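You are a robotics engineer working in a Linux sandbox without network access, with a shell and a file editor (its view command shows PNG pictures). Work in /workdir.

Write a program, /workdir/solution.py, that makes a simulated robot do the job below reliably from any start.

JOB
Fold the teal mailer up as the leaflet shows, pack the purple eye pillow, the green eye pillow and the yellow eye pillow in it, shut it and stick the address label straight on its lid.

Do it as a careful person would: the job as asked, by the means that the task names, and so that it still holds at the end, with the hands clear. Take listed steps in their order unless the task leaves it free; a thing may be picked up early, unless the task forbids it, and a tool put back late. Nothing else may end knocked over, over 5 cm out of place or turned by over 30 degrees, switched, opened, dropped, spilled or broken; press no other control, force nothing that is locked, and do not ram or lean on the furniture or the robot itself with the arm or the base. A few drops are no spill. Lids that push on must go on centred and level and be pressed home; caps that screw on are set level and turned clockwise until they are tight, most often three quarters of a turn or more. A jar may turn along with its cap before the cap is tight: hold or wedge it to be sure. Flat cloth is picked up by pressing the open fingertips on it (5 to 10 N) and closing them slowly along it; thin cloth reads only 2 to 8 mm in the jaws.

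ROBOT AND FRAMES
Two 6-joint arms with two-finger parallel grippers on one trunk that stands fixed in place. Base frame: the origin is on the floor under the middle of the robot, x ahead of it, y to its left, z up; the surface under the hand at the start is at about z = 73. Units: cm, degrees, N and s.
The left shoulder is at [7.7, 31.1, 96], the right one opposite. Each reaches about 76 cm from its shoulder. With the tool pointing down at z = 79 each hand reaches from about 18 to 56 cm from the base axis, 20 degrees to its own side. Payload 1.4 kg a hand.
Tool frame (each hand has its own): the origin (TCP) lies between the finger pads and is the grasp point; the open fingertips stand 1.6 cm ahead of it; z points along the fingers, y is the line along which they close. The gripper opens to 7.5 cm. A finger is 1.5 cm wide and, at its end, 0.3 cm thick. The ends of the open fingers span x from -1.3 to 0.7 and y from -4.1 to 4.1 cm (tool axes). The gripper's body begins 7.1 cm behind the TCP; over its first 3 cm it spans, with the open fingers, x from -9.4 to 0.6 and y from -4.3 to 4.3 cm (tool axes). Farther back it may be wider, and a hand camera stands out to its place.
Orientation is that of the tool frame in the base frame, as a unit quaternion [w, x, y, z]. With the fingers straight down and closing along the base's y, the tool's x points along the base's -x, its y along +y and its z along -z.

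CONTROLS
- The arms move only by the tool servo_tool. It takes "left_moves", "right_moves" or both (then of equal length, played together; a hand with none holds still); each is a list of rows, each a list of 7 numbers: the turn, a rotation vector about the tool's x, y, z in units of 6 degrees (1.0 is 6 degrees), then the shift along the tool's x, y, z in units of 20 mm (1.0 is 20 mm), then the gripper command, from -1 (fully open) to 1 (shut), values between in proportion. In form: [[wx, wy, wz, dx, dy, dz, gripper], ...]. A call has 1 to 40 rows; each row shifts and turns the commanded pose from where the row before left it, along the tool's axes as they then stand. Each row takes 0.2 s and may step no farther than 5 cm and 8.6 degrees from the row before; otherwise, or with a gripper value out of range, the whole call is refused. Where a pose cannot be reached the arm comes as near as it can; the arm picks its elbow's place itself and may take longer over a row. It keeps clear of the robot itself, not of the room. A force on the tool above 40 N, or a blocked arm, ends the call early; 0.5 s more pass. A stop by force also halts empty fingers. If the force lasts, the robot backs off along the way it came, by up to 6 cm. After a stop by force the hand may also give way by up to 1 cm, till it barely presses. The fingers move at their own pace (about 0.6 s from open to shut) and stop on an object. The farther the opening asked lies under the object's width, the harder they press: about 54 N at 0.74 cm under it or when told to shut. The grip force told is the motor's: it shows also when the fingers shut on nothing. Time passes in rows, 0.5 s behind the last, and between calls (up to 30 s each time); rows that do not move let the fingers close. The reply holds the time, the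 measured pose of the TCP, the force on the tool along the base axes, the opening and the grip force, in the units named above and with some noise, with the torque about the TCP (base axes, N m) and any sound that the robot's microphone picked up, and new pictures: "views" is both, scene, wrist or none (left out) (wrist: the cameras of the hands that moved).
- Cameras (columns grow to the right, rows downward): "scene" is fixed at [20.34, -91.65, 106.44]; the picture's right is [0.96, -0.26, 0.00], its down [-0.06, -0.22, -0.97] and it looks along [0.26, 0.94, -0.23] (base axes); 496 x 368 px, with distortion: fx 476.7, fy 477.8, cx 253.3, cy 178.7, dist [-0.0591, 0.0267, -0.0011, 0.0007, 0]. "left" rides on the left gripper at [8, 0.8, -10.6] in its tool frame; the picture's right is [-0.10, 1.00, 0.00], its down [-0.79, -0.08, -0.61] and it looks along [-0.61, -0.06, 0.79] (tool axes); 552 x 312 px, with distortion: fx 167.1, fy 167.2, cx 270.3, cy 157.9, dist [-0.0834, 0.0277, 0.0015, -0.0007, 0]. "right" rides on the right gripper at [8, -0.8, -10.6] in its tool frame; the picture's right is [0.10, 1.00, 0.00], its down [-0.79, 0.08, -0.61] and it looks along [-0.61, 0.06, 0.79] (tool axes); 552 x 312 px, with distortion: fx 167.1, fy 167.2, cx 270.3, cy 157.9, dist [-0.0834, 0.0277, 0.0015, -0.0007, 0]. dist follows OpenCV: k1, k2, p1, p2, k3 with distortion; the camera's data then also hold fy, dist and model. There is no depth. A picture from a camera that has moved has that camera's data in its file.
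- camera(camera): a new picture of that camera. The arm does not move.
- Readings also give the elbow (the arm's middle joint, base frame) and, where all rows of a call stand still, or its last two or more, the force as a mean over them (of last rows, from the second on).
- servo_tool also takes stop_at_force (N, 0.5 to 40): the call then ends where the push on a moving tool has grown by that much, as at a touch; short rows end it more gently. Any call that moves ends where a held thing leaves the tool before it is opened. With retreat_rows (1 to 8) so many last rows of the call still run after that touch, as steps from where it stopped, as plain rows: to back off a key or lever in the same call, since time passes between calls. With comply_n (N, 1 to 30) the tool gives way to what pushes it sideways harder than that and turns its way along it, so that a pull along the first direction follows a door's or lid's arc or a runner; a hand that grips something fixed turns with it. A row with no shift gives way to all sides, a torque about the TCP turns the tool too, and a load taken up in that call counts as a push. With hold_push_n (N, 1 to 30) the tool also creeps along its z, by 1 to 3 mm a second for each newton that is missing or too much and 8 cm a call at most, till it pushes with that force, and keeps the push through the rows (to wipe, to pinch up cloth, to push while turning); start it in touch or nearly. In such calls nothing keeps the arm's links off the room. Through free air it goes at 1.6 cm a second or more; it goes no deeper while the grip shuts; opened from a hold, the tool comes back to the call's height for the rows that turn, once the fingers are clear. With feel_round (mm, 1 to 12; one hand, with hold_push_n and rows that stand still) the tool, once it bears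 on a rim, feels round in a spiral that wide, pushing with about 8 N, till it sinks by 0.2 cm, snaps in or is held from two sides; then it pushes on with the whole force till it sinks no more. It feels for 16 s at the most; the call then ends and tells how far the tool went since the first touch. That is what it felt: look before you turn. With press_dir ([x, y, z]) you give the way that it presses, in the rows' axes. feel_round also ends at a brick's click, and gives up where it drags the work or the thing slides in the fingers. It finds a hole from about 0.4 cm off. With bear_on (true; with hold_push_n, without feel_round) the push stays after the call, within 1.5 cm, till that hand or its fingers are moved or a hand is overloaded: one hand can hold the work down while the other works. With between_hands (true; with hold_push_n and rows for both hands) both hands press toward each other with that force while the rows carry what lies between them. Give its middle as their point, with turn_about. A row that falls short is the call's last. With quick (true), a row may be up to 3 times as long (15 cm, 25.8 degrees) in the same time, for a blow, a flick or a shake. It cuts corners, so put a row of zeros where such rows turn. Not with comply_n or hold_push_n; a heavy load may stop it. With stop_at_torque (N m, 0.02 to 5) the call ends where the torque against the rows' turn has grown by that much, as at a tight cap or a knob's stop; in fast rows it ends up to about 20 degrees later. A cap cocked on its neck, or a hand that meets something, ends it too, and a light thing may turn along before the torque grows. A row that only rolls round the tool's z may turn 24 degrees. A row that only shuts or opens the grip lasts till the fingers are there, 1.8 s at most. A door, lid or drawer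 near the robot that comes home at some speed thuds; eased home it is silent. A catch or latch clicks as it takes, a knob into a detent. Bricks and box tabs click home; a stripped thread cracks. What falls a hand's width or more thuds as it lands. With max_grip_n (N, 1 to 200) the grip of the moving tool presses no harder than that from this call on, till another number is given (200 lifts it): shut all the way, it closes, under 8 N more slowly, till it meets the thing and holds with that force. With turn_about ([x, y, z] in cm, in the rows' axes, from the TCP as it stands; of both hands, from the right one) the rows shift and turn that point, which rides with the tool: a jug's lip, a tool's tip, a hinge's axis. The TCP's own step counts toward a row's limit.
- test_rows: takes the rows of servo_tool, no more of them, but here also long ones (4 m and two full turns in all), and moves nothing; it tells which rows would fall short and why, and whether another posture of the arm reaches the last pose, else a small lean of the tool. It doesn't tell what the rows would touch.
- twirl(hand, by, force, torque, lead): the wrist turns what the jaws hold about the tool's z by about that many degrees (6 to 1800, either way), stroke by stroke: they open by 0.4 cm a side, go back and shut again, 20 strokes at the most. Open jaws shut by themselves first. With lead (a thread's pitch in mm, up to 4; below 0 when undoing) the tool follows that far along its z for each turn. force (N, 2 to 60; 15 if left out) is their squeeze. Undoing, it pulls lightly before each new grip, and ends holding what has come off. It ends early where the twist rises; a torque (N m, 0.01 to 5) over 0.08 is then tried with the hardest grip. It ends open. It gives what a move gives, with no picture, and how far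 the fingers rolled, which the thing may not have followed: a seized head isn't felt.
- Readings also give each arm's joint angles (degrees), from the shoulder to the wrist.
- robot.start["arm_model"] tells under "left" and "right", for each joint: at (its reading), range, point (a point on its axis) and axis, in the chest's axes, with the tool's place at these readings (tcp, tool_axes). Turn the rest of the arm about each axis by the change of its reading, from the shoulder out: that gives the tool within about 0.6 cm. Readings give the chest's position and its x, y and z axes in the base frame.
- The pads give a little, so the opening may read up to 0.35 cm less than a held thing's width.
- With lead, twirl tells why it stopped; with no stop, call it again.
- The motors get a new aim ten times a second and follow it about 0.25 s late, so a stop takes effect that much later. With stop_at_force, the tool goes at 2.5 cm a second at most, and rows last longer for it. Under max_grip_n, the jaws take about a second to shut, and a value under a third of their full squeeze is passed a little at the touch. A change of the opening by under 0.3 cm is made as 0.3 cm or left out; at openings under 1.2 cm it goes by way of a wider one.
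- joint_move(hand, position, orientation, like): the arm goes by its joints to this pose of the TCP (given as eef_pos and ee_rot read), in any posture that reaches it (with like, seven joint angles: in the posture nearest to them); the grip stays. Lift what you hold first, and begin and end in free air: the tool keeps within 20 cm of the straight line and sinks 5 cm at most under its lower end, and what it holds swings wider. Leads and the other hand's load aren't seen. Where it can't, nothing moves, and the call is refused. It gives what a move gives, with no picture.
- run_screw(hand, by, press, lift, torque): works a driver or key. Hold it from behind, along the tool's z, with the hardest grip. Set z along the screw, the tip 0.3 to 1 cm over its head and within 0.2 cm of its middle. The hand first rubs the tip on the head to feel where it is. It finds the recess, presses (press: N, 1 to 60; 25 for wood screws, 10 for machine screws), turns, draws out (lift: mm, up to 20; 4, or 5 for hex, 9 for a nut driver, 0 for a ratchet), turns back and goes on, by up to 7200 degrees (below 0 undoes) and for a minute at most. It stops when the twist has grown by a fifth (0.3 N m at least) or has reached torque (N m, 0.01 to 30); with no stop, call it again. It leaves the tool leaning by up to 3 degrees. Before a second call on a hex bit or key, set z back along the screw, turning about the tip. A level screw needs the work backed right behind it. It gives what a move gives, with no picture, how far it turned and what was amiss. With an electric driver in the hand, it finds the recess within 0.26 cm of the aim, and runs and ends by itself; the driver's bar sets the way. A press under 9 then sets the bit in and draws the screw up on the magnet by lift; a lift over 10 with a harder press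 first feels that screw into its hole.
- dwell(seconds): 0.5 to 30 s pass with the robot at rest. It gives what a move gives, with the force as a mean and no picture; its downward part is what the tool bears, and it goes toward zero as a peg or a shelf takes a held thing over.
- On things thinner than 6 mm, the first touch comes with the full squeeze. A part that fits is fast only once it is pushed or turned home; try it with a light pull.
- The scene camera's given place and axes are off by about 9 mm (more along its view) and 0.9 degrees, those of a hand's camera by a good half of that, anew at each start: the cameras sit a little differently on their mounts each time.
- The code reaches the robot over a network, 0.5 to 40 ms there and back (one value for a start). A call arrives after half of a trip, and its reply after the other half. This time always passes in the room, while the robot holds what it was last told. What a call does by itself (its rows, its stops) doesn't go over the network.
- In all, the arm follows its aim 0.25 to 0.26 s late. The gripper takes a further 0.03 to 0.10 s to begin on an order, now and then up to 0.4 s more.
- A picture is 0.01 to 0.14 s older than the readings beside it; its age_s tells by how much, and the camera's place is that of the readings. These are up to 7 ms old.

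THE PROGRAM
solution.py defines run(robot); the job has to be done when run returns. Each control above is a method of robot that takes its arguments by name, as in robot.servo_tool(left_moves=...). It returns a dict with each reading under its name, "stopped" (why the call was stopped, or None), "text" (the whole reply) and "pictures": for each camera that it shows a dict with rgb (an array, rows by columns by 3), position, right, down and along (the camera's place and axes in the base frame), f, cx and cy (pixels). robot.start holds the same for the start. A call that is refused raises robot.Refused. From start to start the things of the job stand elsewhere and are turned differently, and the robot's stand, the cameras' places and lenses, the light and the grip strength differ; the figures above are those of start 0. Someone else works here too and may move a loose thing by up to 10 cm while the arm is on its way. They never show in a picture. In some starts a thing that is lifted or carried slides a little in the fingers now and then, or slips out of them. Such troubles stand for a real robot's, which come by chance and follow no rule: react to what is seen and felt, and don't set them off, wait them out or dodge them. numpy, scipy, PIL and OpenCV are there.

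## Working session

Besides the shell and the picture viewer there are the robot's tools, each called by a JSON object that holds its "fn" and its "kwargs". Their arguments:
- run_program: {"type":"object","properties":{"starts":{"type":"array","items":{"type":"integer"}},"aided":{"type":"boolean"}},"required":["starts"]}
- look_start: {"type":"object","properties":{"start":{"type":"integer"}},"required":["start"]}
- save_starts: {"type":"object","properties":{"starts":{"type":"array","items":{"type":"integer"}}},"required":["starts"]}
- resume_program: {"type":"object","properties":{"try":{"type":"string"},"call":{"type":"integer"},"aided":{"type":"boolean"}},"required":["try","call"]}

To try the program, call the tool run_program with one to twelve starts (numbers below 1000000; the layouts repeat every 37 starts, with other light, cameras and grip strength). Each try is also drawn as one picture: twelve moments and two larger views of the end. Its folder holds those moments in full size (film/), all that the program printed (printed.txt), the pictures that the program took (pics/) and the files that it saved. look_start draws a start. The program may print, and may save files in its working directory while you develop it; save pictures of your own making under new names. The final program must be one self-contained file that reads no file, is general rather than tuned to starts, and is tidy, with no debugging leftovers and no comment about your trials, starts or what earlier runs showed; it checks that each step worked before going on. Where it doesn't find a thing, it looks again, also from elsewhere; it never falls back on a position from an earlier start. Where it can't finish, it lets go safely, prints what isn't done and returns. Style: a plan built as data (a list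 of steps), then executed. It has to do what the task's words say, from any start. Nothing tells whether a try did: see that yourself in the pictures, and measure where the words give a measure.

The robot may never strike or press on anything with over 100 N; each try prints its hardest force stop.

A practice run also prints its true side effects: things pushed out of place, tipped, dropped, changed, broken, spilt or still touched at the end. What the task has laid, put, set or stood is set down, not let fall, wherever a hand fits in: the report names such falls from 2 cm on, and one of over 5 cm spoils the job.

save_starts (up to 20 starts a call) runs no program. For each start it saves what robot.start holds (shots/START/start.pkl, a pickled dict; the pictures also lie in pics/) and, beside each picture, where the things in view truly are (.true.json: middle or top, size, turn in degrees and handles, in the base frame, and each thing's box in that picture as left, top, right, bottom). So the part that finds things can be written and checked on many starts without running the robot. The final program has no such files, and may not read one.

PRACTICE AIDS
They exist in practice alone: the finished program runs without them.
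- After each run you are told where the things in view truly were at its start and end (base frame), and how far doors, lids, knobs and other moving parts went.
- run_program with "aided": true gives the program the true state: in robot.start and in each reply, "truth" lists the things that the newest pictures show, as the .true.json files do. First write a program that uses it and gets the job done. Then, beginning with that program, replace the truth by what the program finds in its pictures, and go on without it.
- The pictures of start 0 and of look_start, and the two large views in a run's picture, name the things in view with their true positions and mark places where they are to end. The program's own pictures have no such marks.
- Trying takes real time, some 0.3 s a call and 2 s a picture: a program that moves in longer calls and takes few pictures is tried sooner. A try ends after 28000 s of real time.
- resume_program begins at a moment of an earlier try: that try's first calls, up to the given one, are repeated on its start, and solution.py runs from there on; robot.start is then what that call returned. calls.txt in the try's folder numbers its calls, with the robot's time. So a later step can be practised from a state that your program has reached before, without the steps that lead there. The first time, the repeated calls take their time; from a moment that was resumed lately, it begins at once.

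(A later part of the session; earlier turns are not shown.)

```bash
cd /workdir; ls; wc -l src/*; cat src/8b_fold*
```

```text
K.sh
L.sh
P.py
S.sh
X.py
__pycache__
ba.py
box.py
build.py
cal.py
cal2.py
cam.py
colfit.py
core.py
crop.py
design.py
dev.py
dp.py
dry.py
dry2.py
dryall.sh
e1.py
ed.py
ex.py
fit.py
fitk.py
flat.py
ft.py
ft2.py
kin.py
labtrack.py
last.sh
lay.py
lg.sh
lib.py
lk.py
lt.py
mock.py
mont.py
old
ops.py
pics
poses.pkl
prog.py
runs
shots
show.py
solution.py
src
start0
sv.py
t1.py
t2.py
t3.py
t4.py
t5.py
t6.py
t7.py
t8.py
t9.py
tab.py
tab2.py
tips.py
tt.py
v
viz.py
world.py
   127 src/1_geometry.py
   298 src/2_arms.py
   123 src/3_card.py
   268 src/4_sight.py
   115 src/5_eyes.py
   111 src/6_things.py
   289 src/7a_poses.py
   186 src/7b_moves.py
   232 src/8a_survey.py
   330 src/8b_fold.py
   227 src/8c_finish.py
    68 src/9_plan.py
  2374 total
# ---------------------------------------------------------------- folding the tray

class Folder(Surveyor):
    """Folds the walls. A step that finds its work done already returns at once."""

    def bent(self, name, angle):
        return self.card.angle[name] >= angle

    def check(self, h, angles, *least, doubt=10):
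        """Look whether the creases rest at about these angles, and at least at those given after them."""
        self.expect(angles, doubt, {name: self.card.angle[name] for name in angles})
        if not self.look(h):
            self.inspect(h)
        for name, low in zip(angles, least):
            self.require_bent(name, low)

    def lies_at(self, part, slack=1):
        return (np.abs(self.sites[part] - self.card.place()) < slack * vec(1.5, 1.5, 4)).all()

    def shift(self, h, part):
        """Slide the card, which the hand holds, to the site for a part of the work."""
        if self.lies_at(part):
            return
        moved, way = self.card.copy(self.sites[part]), self.way[h]
        goal = way.turned(self.card.centre, rot(EZ, moved.yaw - self.card.yaw)).but(moved.centre - self.card.centre)
        self.move(h, goal, speed=5, turn=12)
        self.card = moved

    def hold_down(self, u, v, tilts, force):
        self.approach(RIGHT, lambda: pin(self.card, u, v, *tilts).but(11 * EZ))
        way = pin(self.card, u, v, *tilts)
        self.move(RIGHT, way.but(1.2 * EZ), way.but(.6 * EZ), way, way.but(F=-force * EZ), speed=15)

    def pinch_up(self, h, way, length, turn):
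        """Pinch a flat panel between its crease and its edge and roll the hand; False if the edge slips off."""
        def standing(p, o):
            return way.but(p=p, at=vec(way.at[0], np.sign(way.at[1]) * (o / 2 + .15), way.at[2]))

        out = unit(way.R[:, 1] * (1, 1, 0)) * -np.sign(way.at[1])
        axis, p = np.cross(out, EZ), way.p + out * (way.o - length - .6)
        self.move(h, way.but(2 * EZ), way.but(EZ), speed=15)
        self.driver.settle(h, .2)
        self.move(h, way, way.but(F=-13 * EZ, T=-.3 * axis), speed=4, hold=1)
        self.move(h, standing(p, length - .1).but(o=0, F=-13 * EZ, T=-.3 * axis), hold=8, grip=8)
        held = self.gap(h, length - .2)
        p = self.driver.point(h, standing(p, held).at)
        for a, give in ((14, .8), (turn, 1.5)):
            if self.gap(h, held) > max(held - give, length - 1.5):
                self.move(h, standing(p, held).but(R=rot(axis, a) @ way.R, o=0, F=-14 * EZ), turn=20)
        if self.gap(h, held) < max(held, length - .5) - 1.5:
            self.lift(h, 2 * EZ)
            self.move(h, way.but(5 * EZ), grip=200)
            return False
        self.driver.wait(3)
        way = standing(p - .3 * out, 7.5).but(o=7.5, F=-4 * EZ)
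        self.move(h, way.but(R=self.way[h].R), hold=1, grip=200)
        self.move(h, way, way.but(F=-12 * EZ))
        self.lift(h, 8 * EZ)
        return True

    def prise(self, name, u, v, length, tilts, turn, enough):
        """Raise a panel on the left so far that a finger gets under it."""
        def make(tilt):
            return flat_pinch(self.card, u, v, length, self.card.ori(tilt), min(7.5, length + 1.3))

        def pressed(tilt):
            return [rolled(self.card, make(tilt), a).but(F=-14 * EZ) for a in (0, turn)]

        for _ in range(5):
            if self.bent(name, enough):
                return
            (tilt,), _ = self.choose(LEFT, pressed, tilts)
            self.approach(LEFT, lambda: make(tilt).but(9 * EZ))
            raised = self.pinch_up(LEFT, make(tilt), length, turn)
            self.check(LEFT, {name: .55 * turn - 6 if raised else self.card.angle[name]}, doubt=6)
        self.require_bent(name, enough)

    def lay_straight(self):
        """Press on the flat card with both hands and draw it to its site."""
        def make(card, h, u, v, tilt):
            return pin(card, u, SIDE[h] * v, tilt, SIDE[h] * 10)

        def stops(h, *place):
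            return [make(card, h, *place).but(x * EX, F=-12 * EZ) for card in (self.card, there) for x in (0, 2.5)]

        there = self.card.copy(self.sites['flat'])
        for _ in range(4):
            if self.lies_at('flat'):
                return
            places = {h: self.choose(h, lambda *place: stops(h, *place), (0, -4, 4, 9), (14, 9), (-15, -30, 0, 12))[0]
                      for h in HANDS}
            self.go(LEFT, make(self.card, LEFT, *places[LEFT]).but(9 * EZ))
            self.approach(RIGHT, lambda: make(self.card, RIGHT, *places[RIGHT]).but(9 * EZ))
            ways = {}
            for h in HANDS:
                start, end = (make(card, h, *places[h]) for card in (self.card, there))
                force = 12 * ((end.p - start.p) / max(norm(end.p - start.p), 2) * .55 - EZ)
                ways[h] = [start.but(2 * EZ), start, start.but(F=-12 * EZ), start.but(F=force), end.but(F=force),
                           end.but(F=-6 * EZ), end, end.but(9 * EZ)]
            self.driver.move({h: ways[h][:1] for h in HANDS}, speed=15)
            self.driver.move({h: ways[h][1:-1] for h in HANDS}, speed=5, turn=12)
            self.driver.move({h: ways[h][-1:] for h in HANDS}, speed=15)
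            before, self.card = self.card.place(), there
            if not self.look(*HANDS, places=np.linspace(before, there.place(), 4)[:3]):
                self.inspect(*HANDS)
        self.require(self.lies_at('flat', 2), 'the mailer does not follow the hands')

    def onto_lid(self):
        self.approach(LEFT, lambda: round_lid(self.card, self.card.angle['back'])[0])
        self.move(LEFT, *round_lid(self.card, self.card.angle['back']))

    def off_lid(self, a):
        far, near = round_lid(self.card, a)
        self.move(LEFT, near, hold=1)
        self.move(LEFT, far)

    def raise_back(self):
        """Get under the left wing and lift the lid, and the back wall with it, right over."""
        self.hold_down(-3.5, -9.2, (-12, -50), 20)
        self.approach(LEFT, lambda: under_wing(self.card, 16.7).but(9 * EZ))
        self.move(LEFT, under_wing(self.card, 16.7), under_wing(self.card, 11), speed=6)
        self.move(LEFT, under_lid(self.card, 8), hold=3)
        self.move(LEFT, *(under_lid(self.card, a) for a in (16, 25, 35, 45, 55)), speed=6)
        self.move(LEFT, *(under_lid(self.card, a) for a in range(66, 147, 10)), speed=8)
        self.move(LEFT, *(under_lid(self.card, a, 70) for a in (115, 100, 85, 70)), speed=8)
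        self.off_lid(68)
        self.lift(RIGHT, 11 * EZ)
        self.check(LEFT, {'back': 69, 'lid': 0, 'left wing': 15}, 45)

    def crease_back(self):
        """Press the back wall nearly flat, so that it springs back to nearly upright."""
        self.hold_down(-5.2, -14.8, (5, -35), 22)
        a = min(self.card.angle['back'] - 10, 65)
        self.go(LEFT, behind_wall(self.card, a, 180, out=8))
        self.move(LEFT, behind_wall(self.card, a, 180), *(behind_wall(self.card, a, 72) for a in range(70, 141, 10)),
                  speed=8)
        for a, push in ((148, 5), (152, 11), (156, 16)):
            self.move(LEFT, behind_wall(self.card, a, 0, push), speed=4, hold=2)
        self.move(LEFT, *(behind_wall(self.card, a, 90) for a in (145, 132, 119, 106, 93, 80, 72)),
                  behind_wall(self.card, 72, 180, out=8), speed=9)
        self.lift(RIGHT, 11 * EZ)
        self.expect({'left back ear': -12, 'right back ear': -12, 'right wing': -4}, 6)
        self.check(LEFT, {'back': 80}, 72, doubt=6)

    def carry_by_lid(self):
        self.onto_lid()
        a = self.card.angle['back']
        way = under_lid(self.card, a, 180, 0, 0)
        self.move(LEFT, way.but(o=2.5, at=tip(.9)))
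        self.move(LEFT, way, hold=2, grip=200)
        self.require_grip(LEFT, 'lid')
        self.shift(LEFT, 'front')
        self.require_grip(LEFT, 'lid')
        self.off_lid(a)
        self.check(LEFT, {'back': a}, 65, doubt=4)

    def over_front(self):
        """The right hand's rear finger comes to stand on the base, with the other one before the front wall."""
        self.approach(RIGHT, lambda: wall_clamp(self.card, 7.5, 0, -5.9).but(11 * EZ))
        way = wall_clamp(self.card, 7.5, 0, -5.9)
        self.move(RIGHT, way.but(4.5 * EZ), way.but(EZ), way, way.but(F=-11 * EZ), speed=14)

    def raise_front(self):
        """Lift the front wall by its left ear, and hand it over to the right hand."""
        self.prise('left front ear', -9.5, 10.5, 6.02, (0, -10), 40, 9)
        self.go(LEFT, ear_handle(self.card, 0, 2.2, 5).but(7 * EZ))
        self.hold_down(.5, -6, (-22, -25), 21)
        self.look(LEFT, aim=LEFT)
        self.move(LEFT, *(ear_handle(self.card, 0, 2.2, out).but(.5 * EZ) for out in (5, 0)))
        self.move(LEFT, ear_handle(self.card, 0), hold=4, grip=15)
        self.require_grip(LEFT, 'front ear')
        self.expect({'front': 35, 'left front ear': 28}, 8)
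        self.move(LEFT, *(ear_handle(self.card, a) for a in range(10, 71, 10)), speed=5)
        self.driver.wait(3)
        self.move(LEFT, ear_handle(self.card, 35).slack())
        self.lift(RIGHT, 11 * EZ)
        self.over_front()
        self.require_grip(LEFT, 'front ear')
        self.move(LEFT, *(ear_handle(self.card, a) for a in (46, 58, 70)), speed=6)
        self.move(RIGHT, wall_clamp(self.card, 3.2, 11), hold=2)
        self.move(LEFT, ear_handle(self.card, 68, 3), ear_handle(self.card, 68, 3, 5).but(1.5 * EZ), grip=200)
        self.move(LEFT, hover(self.way[LEFT], 7), speed=14)
        self.expect({'left front ear': 16}, 6)

    def clamp_front(self):
        """Shut the right hand on the front wall: it comes upright between the fingers."""
        if self.bent('front', 25):
            self.over_front()
        else:
            self.raise_front()
        self.move(RIGHT, *(wall_clamp(self.card, o) for o in np.arange(self.way[RIGHT].o - .4, 1.8, -.4)),
                  wall_clamp(self.card, 0, 11, -6.65), hold=4, grip=200)
        self.move(RIGHT, self.way[RIGHT].but(F=-17 * EZ))
        self.require_grip(RIGHT, 'front wall')
        self.accept(RIGHT)
        self.expect({'front': 87}, 4)

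    def fold_ear(self, h, wall):
        """Push an ear right over, so that it springs back to about a right angle."""
        name, back = f'{h} {wall} ear', wall == 'back'
        for _ in range(3):
            if self.bent(name, 76):
                return
            start = -26 if self.card.angle[name] < 50 else 5
            self.approach(h, lambda: hover(beside_ear(self.card, h, wall, start), 6 if back else 3))
            angles = start, *np.linspace(start + 16, 165 if back else 152, 13)
            self.move(h, beside_ear(self.card, h, wall, start), *(behind_ear(self.card, h, wall, a) for a in angles),
                      speed=7, hold=3)
            self.lift(h, self.card.towards(-1.5 if back else 1.5, 0, 7))
            self.check(h, {name: 84})
        self.require_bent(name, 68)

    def tap_back(self):
        """Freshen the back wall's crease."""
        self.onto_lid()
        self.move(LEFT, *(under_lid(self.card, a, 75, 6, 0) for a in (88, 100, 85)))
        self.off_lid(79)
        self.check(LEFT, {'back': 78}, 66, doubt=6)

    def hold_ears(self):
        """Pinch the tips of both left ears and draw them down to the base: that holds both walls upright."""
        def over():
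            return ear_tips(self.card, self.card.angle['back'], 5).but(self.card.towards(-2, .5, 9))

        self.approach(LEFT, over)
        card, a = self.card, self.card.angle['back']
        way = ear_tips(card, a, 5).but(card.towards(0, .5))
        self.move(LEFT, way.but(card.towards(-1, 0, 4)), way)
        self.driver.settle(LEFT, .2)
        self.move(LEFT, ear_tips(card, a, 1.3), hold=2)
        self.move(LEFT, ear_tips(card, a), hold=6, grip=8)
        self.move(LEFT, *(ear_tips(card, b, 0, 4) for b in np.linspace(a, 91, 4)[1:]), speed=3, hold=1)
        self.move(LEFT, ear_tips(card, 91, 0, 13).but(-.4 * EZ), speed=3, hold=1)
        self.move(LEFT, self.way[LEFT].but(), hold=3, grip=200)
        self.require_grip(LEFT, 'ears', .4, .3)
        self.move(RIGHT, self.way[RIGHT].slack(o=3), hold=2)
        self.lift(RIGHT, 10 * EZ)
        self.move(LEFT, ear_tips(card, 91).but(.1 * EZ))
        self.shift(LEFT, RIGHT)
        self.move(LEFT, self.way[LEFT].but(-.3 * EZ, F=-13 * EZ))
        self.expect({'back': 90, 'front': 87, 'left back ear': 90, 'left front ear': 90}, 5)

    def flatten_wing(self):
        """The wing that was raised for a finger is pushed flat again, out of the side wall's way."""
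        if not self.bent('left wing', 7):
            return
        way = before_wing(self.card, 48)
        self.go(LEFT, way.but(self.card.towards(-2, 2, 2)))
        self.move(LEFT, way, *(before_wing(self.card, a) for a in (10, -15, -45)), speed=6, hold=2)
        self.move(LEFT, before_wing(self.card, 0), way.but(self.card.towards(-1, 2)))
        self.expect({'left wing': 0}, 5)

    def roll_side(self, h):
        """Roll a side wall up, over the ears and down inside. The other hand tips the tray if the wall lies flat."""
        g, held = OTHER[h], self.way[OTHER[h]]
        self.approach(h, lambda: hover(under_side(self.card, h, 25.7), 9))
        card = self.card
        flat = card.on(f'{h} inner', 0, SIDE[h] * 24.3)[2] < TABLE + 4
        ways, tipped = rolls(card, h, flat), held.turned(card.at(0, SIDE[g] * 10.8), rot(card.towards(SIDE[h], 0), 7))
        if flat:
            self.move(g, held.but(F=-3 * EZ), tipped.but(F=-3 * EZ), turn=15)
        self.move(h, under_side(card, h, 25.7), under_side(card, h, 22.6 if flat else 20.5))
        self.driver.move({g: [held.but(F=-3 * EZ) if flat else held, held], h: ways[:2]}, turn=15)
        self.move(h, *ways[2:6], speed=8)
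        self.move(h, *ways[6:], speed=5)
        self.expect({f'{h} outer': 47, f'{h} top': 45, f'{h} inner': 40}, 15)

    def latch_side(self, h):
        """Shut the double wall and press it down till its tabs click into the base."""
        def closing(o, z):
            return Way(self.card.at(1.9, SIDE[h] * 11, z), self.card.ori(-44), o, tip(SIDE[h] * o / 2))

        clicks, palm = self.driver.clicks, palm_on_side(self.card, h, 1.4)
        self.move(h, closing(2.6, 3.2), closing(1.7, 3.5), closing(0, 3.8).but(self.card.towards(0, -.5 * SIDE[h])),
                  hold=4, grip=35, speed=2)
        if 1.1 < self.gap(h, .9) < 2.3:
            self.move(h, self.way[h].but(.7 * EZ), hold=4, grip=200)
        if abs(self.gap(h, .9) - .9) > .35:
            return
        self.move(h, self.way[h].but(o=1.4), hold=1)
        self.move(h, palm, speed=4)
        for force in (14, 20, 25, 30):
            locked = self.clicked(clicks)
            self.move(h, palm.but(F=-force * EZ), hold=2)
            self.move(h, self.way[h].but(o=0), hold=3, grip=35)
            if locked or norm(self.driver.force(h)) > 25:
                break

    def lock_side(self, h):
        for _ in range(3):
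            clicks = self.driver.clicks
            self.roll_side(h)
            with contextlib.suppress(Trouble):
                self.latch_side(h)
            self.move(h, self.way[h].slack(.8 * EZ))
            self.move(h, self.way[h].but(o=max(self.driver.opening(h), 2.5)), hold=2, grip=200)
            if self.clicked(clicks):
                return self.expect(ROLLED[h], 2)
            self.off_side(h)
        raise Trouble(f'the {h} side wall does not lock')

    def clicked(self, before):
        return self.driver.clicks > before

    def grip_side(self, u, z, tilt):
        """The right hand, which stands round the right wall, takes hold of it."""
        way = side_grip(self.card, RIGHT, u, z, tilt, 2.6)
        self.move(RIGHT, way.but(EZ), way)
        self.move(RIGHT, way.but(o=0), hold=3, grip=200)
        self.require_grip(RIGHT, 'side wall', .95, .35)

    def slide_tray(self, part, force):
        self.move(RIGHT, self.way[RIGHT].but(F=-EZ))
        self.shift(RIGHT, part)
        self.move(RIGHT, self.way[RIGHT].but(F=-force * EZ))
        self.require_grip(RIGHT, 'side wall', .95, .35)

    def take_tray(self, part, u, z, tilt, force):
        """Slide the tray to a site by its right wall, and keep it pressed to the table there."""
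        self.approach(RIGHT, lambda: side_grip(self.card, RIGHT, u, 3, tilt, 2.6).but(self.card.towards(-2, 0, 7)))
        self.grip_side(u, z, tilt)
        self.slide_tray(part, force)

    def off_side(self, h):
        way, o = self.way[h].slack(), min(self.driver.opening(h) + 2, 7.5)
        self.move(h, way)
        self.move(h, way.but(o=o), hold=1, grip=200)
        self.move(h, way.but(self.card.towards(-4, 0, 9), o=o), speed=14)
```

```bash
cd /workdir; cat src/9_plan*; cat X.py; cat ed.py
```

```text
# ---------------------------------------------------------------- the plan

# A stage has its steps and, afterwards, the steps that take the hands off. When a step fails, the hands let go, the
# card is looked at and the stage starts anew, unless the crease named in `done` is bent so far by then.
Stage = collections.namedtuple('Stage', 'name steps afterwards done', defaults=([], None))
PLAN = [
    Stage('find the things', [('survey',), ('choose_sites',)]),
    Stage('clear the work place', [('clear_pillows',)], [('home', LEFT)]),
    Stage('lay the mailer straight', [('lay_straight',)]),
    Stage('raise the back wall', [('prise', 'left wing', 19.6, 9.7, 5.34, (-35, -45), 38, 11), ('raise_back',)],
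          done=('back', 45)),
    Stage('crease the back wall', [('crease_back',)]),
    Stage('slide the mailer back', [('carry_by_lid',)], [('home', RIGHT)]),
    Stage('fold the front and the right side',
          [('clamp_front',), ('fold_ear', LEFT, 'back'), ('fold_ear', LEFT, 'front'), ('tap_back',), ('hold_ears',),
           ('fold_ear', RIGHT, 'back'), ('fold_ear', RIGHT, 'front'), ('lock_side', RIGHT)],
          [('off_side', LEFT), ('home', LEFT), ('off_side', RIGHT)], ('right outer', 80)),
    Stage('fold the left side',
          [('take_tray', LEFT, 1.5, 1, -38, 12), ('fold_ear', LEFT, 'back'), ('fold_ear', LEFT, 'front'),
           ('flatten_wing',), ('lock_side', LEFT)],
          [('off_side', LEFT), ('home', LEFT), ('slide_tray', 'pack', 1), ('off_side', RIGHT), ('home', RIGHT)],
          ('left outer', 80)),
    *[Stage(f'pack the {colour} eye pillow', [('pack', colour)]) for colour in COLOURS],
    Stage('fold the flaps of the lid',
          [('home', LEFT), ('take_tray', 'lid', -1, 3, -42, 10), ('fold_tuck',), ('start_wing', LEFT),
           ('fold_wing', LEFT), ('off_side', RIGHT), ('start_wing', RIGHT), ('fold_wing', RIGHT),
           ('off_wing', RIGHT, 0, 2), ('crease_lid',)], done=('lid', 18)),
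    Stage('tuck the lid in', [('bend_tuck',), ('lower_lid',), ('press_lid',)], done=('lid', 64)),
    Stage('press the lid home', [('press_home',)], [('home', LEFT)]),
    Stage('take the label', [('take_label',)]),
    Stage('stick the label on', [('lay_label',), ('press_label',), ('check_label',)]),
    Stage('take the hands away', [('home', *HANDS)]),
]
ATTEMPTS = 3


def do_steps(job, steps):
    """Gives the trouble, if there is any."""
    try:
        for name, *arguments in steps:
            getattr(job, name)(*arguments)
    except (Trouble, job.driver.robot.Refused) as trouble:
        return trouble
    return None


def do_stage(job, stage):
    """Gives the last trouble if the stage has not worked in the end."""
    trouble = do_steps(job, stage.steps)
    for _ in range(ATTEMPTS - 1):
        if not trouble:
            break
        trouble = do_steps(job, [('recover',)])
        if not trouble and stage.done and job.bent(*stage.done):
            return None
        trouble = trouble or do_steps(job, stage.steps)
    return trouble or do_steps(job, stage.afterwards) and do_steps(job, [('recover',)])


def run(robot):
    job = Job(robot)
    for i, stage in enumerate(PLAN):
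        trouble = do_stage(job, stage)
        if trouble:
            job.give_up()
            print(f'Could not {stage.name}: {trouble}. Not done: ' + ', '.join(rest.name for rest in PLAN[i:]) + '.')
            return
    print('The mailer is folded, packed, shut and labelled.')
import sys; sys.path.insert(0,'/workdir')
from dev import *
def st(job,h,tag):
    job.P.truth={}; job.eyes.shoot(SCENE); T=job.P.truth
    if f'{h} inner wall' not in T or f'{h} wall top' not in T: job.eyes.shoot(h)
    a=[T.get(f'{h} {n}',{}).get('now') for n in('outer wall','wall top','inner wall')]; w=job.way[h]
    log('   ',tag,*a,'o',job.driver.opening(h),'g',job.driver.last[h+'_grip_force'],'F',(job.driver.force(h)@job.card.axes()).round(),'e',(job.driver.point(h,w.at)-w.p)@job.card.axes(),'clk',job.driver.clicks)
def exp(job,h):
    s=job
    def closing(o, z): return Way(s.card.at(1.9, SIDE[h] * 11, z), s.card.ori(-44), o, tip(SIDE[h] * o / 2))
    s.roll_side(h); st(s,h,'rolled')
    s.move(h, closing(2.6, 3.2), closing(1.7, 3.5), closing(0, 3.8).but(s.card.towards(0, -.5 * SIDE[h])),hold=4, grip=35, speed=2); st(s,h,'closed')
    if 1.1 < s.gap(h, .9) < 2.3: s.move(h, s.way[h].but(.7 * EZ), hold=4, grip=200); st(s,h,'unjam')
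    palm=palm_on_side(s.card,h,1.4)
    for F,g in ((10,7),(14,7),(18,7),(14,12),(20,12),(10,5),(25,20)):
        c=s.driver.clicks
        s.move(h, s.way[h].slack(o=1.4), hold=1); st(s,h,f'-- {F} {g} open')
        s.move(h, palm, speed=4); s.move(h, palm.but(F=-F*EZ), hold=2); st(s,h,'load')
        s.move(h, s.way[h].but(o=0), hold=6, grip=g); st(s,h,'shut')
        s.move(h, s.way[h].but(F=-24*EZ), hold=2); st(s,h,'more')
        if s.driver.clicks>c:
            s.move(h,s.way[h].slack(),hold=2,grip=200); s.move(h,s.way[h].but(1.2*EZ),hold=3); st(s,h,'pulled')
def run(robot):
    play(robot,resume=RES,then=lambda job:exp(job,HAND))
def sub(p,*pairs):
    import glob
    p=glob.glob('/workdir/src/'+p+'*')[0] if '.' not in p else p; s=open(p).read()
    for a,b in zip(pairs[::2],pairs[1::2]):
        assert a in s,(p,a); s=s.replace(a,b)
    open(p,'w').write(s)
def between(p,a,b,new):
    import glob
    p=glob.glob('/workdir/src/'+p+'*')[0] if '.' not in p else p; s=open(p).read(); i=s.index(a); j=s.index(b,i+1) if b else len(s); open(p,'w').write(s[:i]+new+s[j:])
```

```bash
cd /workdir; cat src/7a_poses* src/7b_moves*
```

```text
# ---------------------------------------------------------------- how the hands stand to the card

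def flat_pinch(card, u, v, length, R, opening):
    """One finger on a crease at (u, v), the other beyond the edge of the panel; the tool point is the former."""
    out = card.towards(0, np.sign(v))
    R = rot(np.cross(out, EZ), -2.3) @ R
    at = tip(-np.sign(R[:, 1] @ out) * (opening / 2 + .15), -.3 - .7 * np.clip(8 * R[2, 0], -1, 1))
    return Way(card.at(u, v, .25) - out * max(opening - length - .45, .15), R, opening, at)


def rolled(card, way, a):
    """A flat pinch, rolled about its crease so that the panel rises."""
    return way.turned(way.p, rot(card.towards(np.sign((way.p - card.centre) @ card.axes()[:, 1]), 0), a))


def pin(card, u, v, *tilts):
    return Way(card.at(u, v, .3), card.ori(*tilts), 0, tip())


def under_lid(card, a, rest=0, o=None, du=None):
    """The left hand's lower finger bears the lid while the back wall stands at a degrees."""
    along, behind = card.towards(cosd(a), 0, sind(a)), lambda a: card.towards(sind(a), 0, -cosd(a))
    r, o = ramp(a, 8, 12, 25, 9, 100, 9, 135, 9.8), (.7 if a < 60 else 2.5) if o is None else o
    du = ramp(a, 10, -.2, 40, -.25, 70, -.3, 90, -.3, 115, -.12, 145, -.1) if du is None else du
    wrist = card.towards(du, 1, ramp(a, 10, .4, 25, .3, 60, .25, 90, .3, 115, .35, 145, .42))
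    p = card.at(6.65, ramp(a, 8, 10.5, 25, 8.6, 70, 8.6, 100, 8.9), .15) + r * along + .3 * behind(a)
    R = frame(-wrist, y=behind(a - ramp(a, 90, 0, 115, 15)))
    return Way(p, R, o, tip(o / 2 + .15), -behind(a) * crease(a, 21, rest) / r)


def under_wing(card, v):
    return under_lid(card, 3, o=3).slack(p=card.at(19, v, .4))


def round_lid(card, a):
    """Open fingers on either side of the lid, and the way there."""
    way = under_lid(card, a, du=0).slack(o=6, at=tip(1.1))
    return [way.but(card.towards(0, 8, 2.4)), way]


def behind_wall(card, a, rest=0, push=0, out=0):
    """Shut fingers behind the lid and, farther over, behind the back wall itself."""
    r, behind = ramp(a, 80, 10, 90, 9.5, 102, 8, 115, 5.3), card.towards(sind(a), 0, -cosd(a))
    p = card.at(6.65 + r * cosd(a), ramp(a, 80, 9, 102, 8) + out, .15 + r * sind(a)) + .45 * behind
    tilt, lean = ramp(a, 80, 62, 115, 40, 140, 20), ramp(a, 60, 12, 75, 5, 115, -15, 140, -10)
    R = card.ori(tilt, lean, ramp(a, 80, 75, 140, 62))
    return Way(p, R, 0, tip(), -behind * (push + crease(a, 21, rest) / r))


def ear_handle(card, a, o=0, out=0):
    """The left front ear between the fingers, with the front wall at a degrees."""
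    R, swing = card.axes() @ rot(EY, a), ramp(a, 0, 0, 20, 12, 45, 25, 70, 33)
    up, along = -R[:, 0], R @ vec(0, cosd(30), sind(30))
    fingers = frame(-along * cosd(swing) - up * sind(swing), y=R @ vec(0, sind(30), -cosd(30)))
    force = R[:, 2] * crease(a, 21) / 3.4 * (o == 0)
    return Way(card.at(-6.65, 10.5 + out, .15) + 3.6 * up + 2.2 * along, fingers, o, tip(), force)


def wall_clamp(card, o, push=9, u=-6.1):
    """The right hand's rear finger stands on the base, behind the front wall."""
    return Way(card.at(u, -7.5, .3), card.ori(-20, 2 * (o < 1), 90), o, tip(-o / 2), -push * EZ)


def behind_ear(card, h, wall, a):
    """Shut fingers that push an ear which stands at a degrees."""
    k, name = SIDE[h], f'{h} {wall} ear'
    R, t = card.frames({name: a})[name]
    if wall == 'back':
        u = ramp(a, 30, 9.5, 80, 9.95)
        tilts = (ramp(a, 10, -12, 60, -25, 100, -35, 150, -42), k * ramp(a, 0, 47, 100, 32, 165, 22),
                 k * ramp(a, 20, 0, 60, 15))
    else:
        u, tilts = -9.95, (ramp(a, 100, 0, 150, 10), k * ramp(a, 100, 20, 150, 30), k * 30)
    p = t + R @ vec(u, k * 14.8, ramp(a, -26, -1.9, 0, -1.3, 60, -.7))
    return Way(p, card.ori(*tilts), 0, tip(), R[:, 2] * crease(a, 6) / 4.3)


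def beside_ear(card, h, wall, a):
    """From where the fingers get behind an ear."""
    return behind_ear(card, h, wall, a).slack(card.towards(0, 3 * SIDE[h], 2.5) if wall == 'back' else 5 * EZ)


def ear_tips(card, a, o=0, push=0):
    """The tips of both left ears between the fingers, with the back wall at a degrees."""
    p = card.on('left back ear', 7.85, 15.6, 0, {'back': a, 'left back ear': 90})
    return Way(p, card.ori(ramp(a, 70, -52, 91, -40)), o, tip(), -push * EZ)


def before_wing(card, a):
    return Way(card.on('left wing', 20, 13.7, .6, {'left wing': a}), card.ori(-40, 25), 0, tip(x=-1))


def under_side(card, h, v):
    return Way(card.at(0, SIDE[h] * v, .8), card.ori(-33, SIDE[h] * 48), 0, tip())


def rolling(card, h, outer, bend, r, lean, o=None):
    """One finger on the inner wall, r from its crease. With no opening given, the other bears the outer wall."""
    def way(a):
        return vec(cosd(a), sind(a))

    k, top, inner = SIDE[h], ramp(bend, 0, 0, 40, 9, 100, 16, 150, 25, 180, 70), outer + bend
    lever, normal = 6.53 * way(outer) + .68 * way(outer + top) + r * way(inner), way(inner + 90)
    p, force = vec(10.8, .15) + lever - .33 * normal, normal * crease(outer, 13) / max(lever @ way(inner), 8)
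    if outer > 80:
        force = ramp(inner, 140, -1.5, 180, -2, 255, -1), min(normal[1] * (crease(bend - top, 13) / r + .7), -.5)
    if o is None:
        o = max((.15 - (lever - .33 * normal) @ way(outer - 90)) / (way(-lean) @ way(outer - 90)) - .15, .9)
    R = card.ori(ramp(inner, 205, -33, 255, -42), k * lean)
    return Way(card.at(1.5, k * p[0], p[1]), R, o, tip(-k * (o / 2 + .15)), card.towards(0, k * force[0], force[1]))


def rolls(card, h, flat):
    """The waypoints that roll a side wall up and over, as far as 55 degrees past level."""
    rising = ((10, 12, 4.8), (14, 20, 4.4), (25, 35, 3.8), (40, 48, 3.5)) if flat else (
        (6, 46, 2.4), (18, 50, 2.4), (32, 54, 2.6), (45, 57, 3))
    return [rolling(card, h, *stage) for stage in (
        *((*stage, 50, 0) for stage in rising), (56, 60, 3.4, 50, 3), (67, 66, 3.8, 50, 6.5), (80, 72, 4.2, 50),
        (91, 90, 4.6, 36), (91, 115, 4.7, 20), (91, 145, 4.6, 8))]


def side_grip(card, h, u, z, tilt, o):
    return Way(card.at(u, SIDE[h] * 10.46, z), card.ori(tilt), o, tip())


def palm_on_side(card, h, o):
    return Way(card.at(-4.3, SIDE[h] * 10.46, 7.2), card.ori(-50.5), o, vec(.5, 0, -7.1))


def face_grip(card, h, name, u, v, swing, o, angles, forward=0, up=1):
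    """Fingers from the side on both faces of the lid or one of its flaps."""
    R, t = card.frames(angles)[name]
    fingers = R @ frame((-sind(swing), -SIDE[h] * cosd(swing), 0), x=-EX * up)
    return Way(t + R @ vec(u, SIDE[h] * v, forward), fingers, o, tip())


def tuck_grip(card, a, o=0, v=6.8):
    way = face_grip(card, LEFT, 'tuck', 29.3, v, 15, o, {'tuck': a}, up=-1)
    return way.but(T=card.towards(0, -1) * crease(a, 19) / 100 * (o == 0))


def wing_grip(card, h, a, o=0, v=11.8):
    way = face_grip(card, h, f'{h} wing', 20.3, v, 32, o, {f'{h} wing': a})
    return way.but(T=-SIDE[h] * EZ * crease(a, 12) / 100 * (o == 0))


def beside_lid(card, h, a, gap, v):
    """One finger behind the lid, which stands at a degrees, and the other so far in front of it."""
    u, swing = (20.6, 15) if h == LEFT else (21.6, 17)
    return face_grip(card, h, 'lid', u, v, swing, gap + .8, {'lid': a}, gap / 2 - .4)


def behind_wing(card, h, a, rest):
    r = ramp(a, 40, 2.7, 90, 3.7, 120, 4)
    way = beside_lid(card, h, 0, r * sind(a) + .15, 9.7 + r * cosd(a) + .15 * sind(a))
    return way.but(F=card.towards(0, -SIDE[h]) * crease(a + 4, 12, rest) / r * sind(a))


def lid_grip(card, h, a, share=1.):
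    """The lid and its folded wing between the fingers, with its hinge pressed down."""
    way, force = beside_lid(card, h, a, 1.1, 6.6), -5 * EZ
    torque = np.cross(card.at(6.65, SIDE[h] * 7, 6.65) - way.p, force) + card.towards(0, -1) * crease(a, 19)
    return way.but(o=0, F=force * share, T=torque * share / 100)


def backstop(card):
    return Way(card.at(7.3, 2, 5.6), card.ori(47, 0, 75), 0, tip())


def straddle(card, lid, tuck, r, tilt, o=None):
    """One finger on the tuck flap, r from its crease, and the other on the lid."""
    def way(a):
        return card.towards(-sind(a), 0, cosd(a))

    corner, across = card.at(6.65, 0, 6.66) + 12.94 * way(lid), card.towards(cosd(tilt), 0, -sind(tilt))
    p, normal = corner + r * way(lid + tuck) - .15 * way(lid + tuck + 90), -way(lid + 90)
    if o is None:
        o = np.clip(((corner - p) @ normal + .15) / (across @ normal), 0, 7.5)
    R = frame(card.towards(-sind(tilt), 0, -cosd(tilt)), x=card.towards(0, -1))
    bend = crease(tuck, 19, 49) / r
    pull = (crease(lid, 21, 30) - bend * (r + 12.94 * cosd(tuck))) / (12.94 * sind(tuck))
    force = bend * way(lid + tuck + 90) + pull * way(lid + tuck)
    return Way(p, R @ rot(EY, -10), o, tip(-np.sign(R[:, 1] @ across) * o / 2), force)


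def level_pinch(p, heading, dip, o):
    """Fingers one above the other."""
    return Way(p, frame(vec(cosd(heading) * cosd(dip), sind(heading) * cosd(dip), -sind(dip)), y=-EZ), o, tip())


def label_hold(swing):
    """How the fingers hold the label: their swing from its long side, and their place along and across it."""
    return swing, -3.2, -swing / 40


def label_grip(label, hold, o=0):
    """The end of the label that hangs over its feeder, between the fingers."""
    swing, along, across = hold
    return level_pinch(label.centre + label.R @ vec(along, across, 0), label.yaw + swing, 30, o)


def on_lid(card, u, z=0):
    """A point of the line along which the label is to lie."""
    return card.on('lid', 19.7 - u, -2, -.15 - z)


def laying(card, hold, a, z=0):
    """The held end of the label, which leans by a degrees and whose far end is z above the lid."""
    swing, along, across = hold
    p = on_lid(card, 4.5 - (4.5 - along) * cosd(a), (4.5 - along) * sind(a) + z) + card.towards(0, across)
    return level_pinch(p, card.yaw + swing, np.clip(a - 3, 22, 30), 0)


def showing(card):
    """The held label, with its face to the left hand."""
    return level_pinch(card.at(-3, -3, 15), 60, 28, 0)


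def watching(point, axes, slant, roll):
    """The left hand's camera looks at a point from 19 cm, about along the z of these axes."""
    return Way(point, axes @ rot(EY, slant) @ rot(EZ, roll) @ rot(EY, -16) @ DOWN, 7.5, vec(2.8, .8, 7.7))


def on_label(card, u, *tilts):
    return Way(on_lid(card, u), card.ori(*tilts), 0, tip())


def pillow_grip(pillow, turn, tilt, along, lean, twist=0):
    p = pillow.centre + rot(EZ, pillow.yaw + turn) @ vec(along, 0, -.55 + 3 * abs(sind(lean)) + .5 * abs(sind(tilt)))
    return Way(p, rot(EZ, pillow.yaw + turn + twist) @ rot(EX, -lean) @ rot(EY, tilt) @ DOWN, 7.5, tip())


def pillow_balls(pillow, way):
    """Balls that fill a pillow, in the frame of the tool that has gripped it."""
    points = pillow.centre + vec(*itertools.product((-5, -2.5, 2.5, 5), (-1.8, 1.8), (0,))) @ pillow.R.T
    return np.c_[(points - way.point()) @ way.R, np.full((len(points), 2), (.9, FINGER))]


def stacked(card, level):
    return Block(card.at(1, 0, .3 + PILLOW[2] * (level + .5)), card.yaw + 90, PILLOW, 0)


# The waypoints that decide where the card should lie for each part of the work.

def flat_work(card):
    pinch = flat_pinch(card, 19.6, 9.7, 5.34, card.ori(-35), 6.6)
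    return {LEFT: [pinch, rolled(card, pinch, 38), under_wing(card, 16.7),
                   *(under_lid(card, a) for a in (8, 25, 55, 90, 120, 146)), round_lid(card, 70)[0],
                   behind_wall(card, 59, out=8), *(behind_wall(card, a) for a in (70, 110, 156))],
            RIGHT: [pin(card, -3.5, -9.2, -12, -50), pin(card, -5.2, -14.8, 5, -35)]}


def front_work(card):
    card = card.copy(angles={'front': 86, 'back': 75})
    return {LEFT: [flat_pinch(card, -9.5, 10.5, 6.02, card.ori(), 7.3), ear_handle(card, 0, 2.2, 5),
                   ear_handle(card, 70), round_lid(card, 80)[0], ear_tips(card, 69), ear_tips(card, 91),
                   *(behind_ear(card, LEFT, wall, a) for wall in ('front', 'back') for a in (-26, 60, 160))],
            RIGHT: [pin(card, .5, -6, -22, -25), wall_clamp(card, 7.5), wall_clamp(card, 0)]}


def side_work(card, h):
    card = card.copy(angles={'front': 86, 'back': 90})
    return {h: [under_side(card, h, 25.7), *rolls(card, h, True), palm_on_side(card, h, 0), beside_ear(card, h, 'back', -26),
                *(behind_ear(card, h, wall, a) for wall in ('front', 'back') for a in (-26, 60, 160))],
            OTHER[h]: [ear_tips(card, 91) if h == RIGHT else side_grip(card, RIGHT, 1.5, 1, -38, 0)]}


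def lid_work(card):
    card = card.copy(angles={'back': 90})
    ways = {h: [wing_grip(card, h, 3, 3.5, 17.5), wing_grip(card, h, 78), beside_lid(card, h, 0, 1.7, 16.5),
                lid_grip(card, h, 0)] for h in HANDS}
    ways[LEFT] += [tuck_grip(card, 0, 3, 12), tuck_grip(card, 50), tuck_grip(card, 104), lid_grip(card, LEFT, 58)]
    ways[RIGHT] += [side_grip(card, RIGHT, -1, 3, -42, 0)]
    return ways


def pack_work(card):
    return {LEFT: [pillow_grip(stacked(card, 0), 180, tilt, 0, -12).but(z * EZ) for tilt in (0, -20) for z in (0, 9)],
            RIGHT: [side_grip(card, RIGHT, -1, 3, -42, 0)]}


def shut_work(card):
    card, hold = card.copy(angles={'back': 90, 'lid': 90}), label_hold(0)
    return {LEFT: [backstop(card).but(card.towards(1.5, 0, 1)), beside_lid(card, LEFT, 29, 3.4, 15),
                   lid_grip(card, LEFT, 29)],
            RIGHT: [straddle(card, 30, 49, 3.9, -20), straddle(card, 56, 114, 3.6, -30), laying(card, hold, 33, 3),
                    laying(card, hold, 6).but(card.towards(-5, 0))]}


# ---------------------------------------------------------------- getting about

def hover(way, up):
    """Above a waypoint, with the fingers nearer to plumb."""
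    return way.slack(up * EZ, R=from_rotvec(.4 * np.cross(way.R[:, 2], -EZ)) @ way.R)


def home(h):
    return Way(vec(31, 33 * SIDE[h], 93), DOWN)


class Worker:
    """Moves the hands round the things on the table and keeps track of the card."""

    def __init__(self, robot):
        self.driver = Driver(robot)
        self.eyes, self.arm, self.way = Eyes(self.driver), self.driver.arm, self.driver.way
        self.card, self.blocks, self.unsure, self.rivals, self.sites, self.held = None, {}, {}, [], {}, {}

    def move(self, h, *ways, **options):
        self.driver.move({h: list(ways)}, **options)

    def room(self, h, Q, opening, card, fingers=False, other=None):
        """Room to spare at each posture, with the other hand where it is or at the waypoint given."""
        g = OTHER[h]
        q, o = (self.arm[g].joints(other), other.o) if other else (self.driver.aim[g], self.way[g].o)
        room = clearance(self.arm[h].balls(Q, opening), self.arm[g].balls(q, o), card, self.blocks, fingers)
        return np.min(list(room.values()), 0)

    def rooms(self, h, ways, card=None, other=None):
        """Room to spare at each waypoint, counting that of the joints too."""
        Q = self.arm[h].solve(np.array([w.point() for w in ways]), np.array([w.R for w in ways]))
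        pressing = Q + [self.arm[h].sag(q, way, 1) for q, way in zip(Q, ways)]
        return np.min([self.room(h, Q, ways[0].o or 0, card, other=other), (Arm.margin(Q) - 4) / 3,
                       clearance(self.arm[h].balls(pressing, 0))['shelf'] + 1.2], 0)

    def choose(self, h, make, *choices, card=None, other=None):
        """The first choice for which the waypoints that `make` gives have room, or else the roomiest; and its room."""
        options = sorted(itertools.product(*map(enumerate, choices)), key=lambda o: sum(rank for rank, _ in o))
        options = [[value for _, value in option] for option in options]
        rooms = self.rooms(h, [way for option in options for way in make(*option)], card, other)
        rooms = np.minimum(rooms.reshape(len(options), -1).min(1), .2)
        return options[rooms.argmax()], rooms.max()

    def route(self, h, goal, opening):
        """Postures that lead to the goal round the card, the other things and the other arm."""
        arm, start, card = self.arm[h], self.driver.aim[h], self.card and self.card.raised()

        def room(Q):
            tips = arm.balls(Q, opening)[0][..., 2].min(-1) - TABLE - 1
            return np.minimum(self.room(h, Q, opening, card, fingers=True), tips)

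        def lack(vias):
            stops = [start, *vias, goal]
            Q = np.vstack([np.linspace(a, b, int(np.abs(b - a).max() / 3) + 2) for a, b in zip(stops, stops[1:])])
            away = norm(arm.true(Q)[0][:, None] - places)
            return (np.minimum((at_ends - .3 + .2 * away).min(1), 1.5) - room(Q)).max()

        at_ends, places = room(np.array([start, goal])), arm.true(np.array([start, goal]))[0]
        random, best = np.random.default_rng(0), (lack([]), [])
        for i in range(240):
            if best[0] <= 0:
                break
            vias = []
            for t in [random.uniform(.2, .8)] if i % 2 else (.1, .9):
                p, R = arm.true(start + t * (goal - start))
                aside = vec(-4, 3 * SIDE[h], 6) + 5 * random.normal(size=3)
                vias.append(arm.solve(p + aside * min(.4 + i / 30, 1.5), R))
            if arm.margin(np.array(vias)).min() > 3:
                best = min(best, (lack(vias), vias), key=lambda found: found[0])
        if best[0] > 2.5:
            raise Trouble(f'no free way for the {h} hand')
        return best[1]

    def go(self, h, way):
        """Travel through free air."""
        self.driver.set_offset(h, ZERO)
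        vias = self.route(h, self.arm[h].joints(way), max(way.o or 0, self.way[h].o))
        vias = [Way(*self.arm[h].true(q), way.o, joint=True) for q in vias]
        self.move(h, *vias, way.but(joint=True), speed=24, turn=42)

    def lift(self, h, shift):
        self.move(h, self.way[h].slack(), self.way[h].slack(shift), speed=14)

    def home(self, *hands):
        for h in hands:
            self.go(h, home(h))

    def accept(self, h):
        """Let a hand that has taken hold of something stay where it has got to."""
        way = self.way[h]
        self.move(h, way.but((self.driver.point(h, way.at) - way.p) * (1, 1, 0)))

    def require(self, condition, trouble):
        if not condition:
            raise Trouble(trouble)

    def gap(self, h, expected):
        """The opening of a hand."""
        return self.driver.opening(h)

    def require_grip(self, h, what, thickness=.3, tolerance=.2):
        self.require(abs(self.gap(h, thickness) - thickness) < tolerance, f'the {h} hand does not hold the {what}')

    def require_bent(self, name, low, high=180):
        angle = self.card.angle[name]
        self.require(low <= angle <= high, f'the {name} panel stands at {angle:.0f} degrees')

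    def let_go(self, h):
        """Open a hand a little and draw it back along its fingers, or upwards if there is no room for that."""
        way = self.way[h].slack()
        self.move(h, way)
        if self.driver.opening(h) < 2.5:
            way = way.but(o=2.5)
            self.move(h, way, hold=2, grip=200)
        (up, back), _ = self.choose(h, lambda up, back: [way.but(back * unit(up * EZ - way.R[:, 2]))],
                                    (0, 1, 4), (8, 5))
        self.move(h, way.but(back * unit(up * EZ - way.R[:, 2])), speed=8)

    def free_hands(self):
        """Take the hands off the card, however they hold it."""
        for h in sorted(HANDS, key=lambda h: norm(self.way[h].F)):
            near = cKDTree(self.card.cloud()).query(self.driver.point(h, tip()))[0] < 5 if self.card else False
            if near and h not in self.held:
                self.let_go(h)

    def give_up(self):
        """Let go of everything and take the hands away, as far as that can be done."""
        self.held.clear()
        for action in (self.free_hands, *(lambda h=h: self.go(h, home(h).but(o=3)) for h in HANDS)):
            with contextlib.suppress(Trouble, self.driver.robot.Refused):
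                action()

    def recover(self):
        self.free_hands()
        if self.card:
            self.unsure = {name: 12 for name in self.unsure}
            self.inspect(*(h for h in HANDS if h not in self.held))

    def expect(self, angles, doubt=10, *rivals):
        """The next look starts from these angles, and also from any rivals."""
        self.card, self.rivals = self.card.copy(angles=angles), self.rivals + list(rivals)
        self.unsure.update(dict.fromkeys(angles, doubt))

    def views(self, *cameras):
        return [self.eyes.view(self.eyes.shoot(camera)) for camera in cameras]

    def look(self, *hands, aim=None, places=()):
        """Fit the card to new pictures; tells whether it was seen. The hand `aim` learns how far off it stands."""
        views = self.views(*hands, SCENE)
        guesses = [self.card, *(self.card.copy(angles=angles) for angles in self.rivals), *map(self.card.copy, places)]
        fit = track(guesses, views, self.unsure)
        if fit.matched < 30 or fit.share < .5:
            return False
        self.card = self.card.copy(fit.card.place(), {name: fit.card.angle[name] for name in self.unsure})
        self.rivals = []
        self.unsure = {name: 3 if name in ('front', 'back', 'lid') else min(fit.doubt[name], 6) for name in self.unsure}
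        if aim:
            error, eye = fit.errors[hands.index(aim)], views[hands.index(aim)].p
            offset = error[:3] + np.cross(np.radians(error[3:]), self.driver.point(aim, tip()) - eye)
            self.driver.set_offset(aim, np.clip(offset, -.5, .5))
        return True

    def approach(self, h, make):
        """Go to the waypoint that `make` gives and look at the card; follow it if it has been moved."""
        for _ in range(3):
            before = make()
            self.go(h, before)
            if not self.look(h, aim=h):
                self.inspect(h)
                self.go(h, make())
                return
            if norm(make().p - before.p) < 1.5:
                return

    def inspect(self, *hands):
        """Look at the card from one place after another until it is seen."""
        for u, v, z, tilt, lean in ((-9, 19, 15, -20, 20), (-12, 10, 20, -25, 5), (0, 27, 20, 0, 35)):
            for h in hands:
                place = np.maximum(self.card.at(u, SIDE[h] * v, z), (29, -50, 0))
                self.go(h, Way(place, self.card.ori(tilt, SIDE[h] * lean)))
            if self.look(*hands):
                return
        raise Trouble('the mailer is not in sight')
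```

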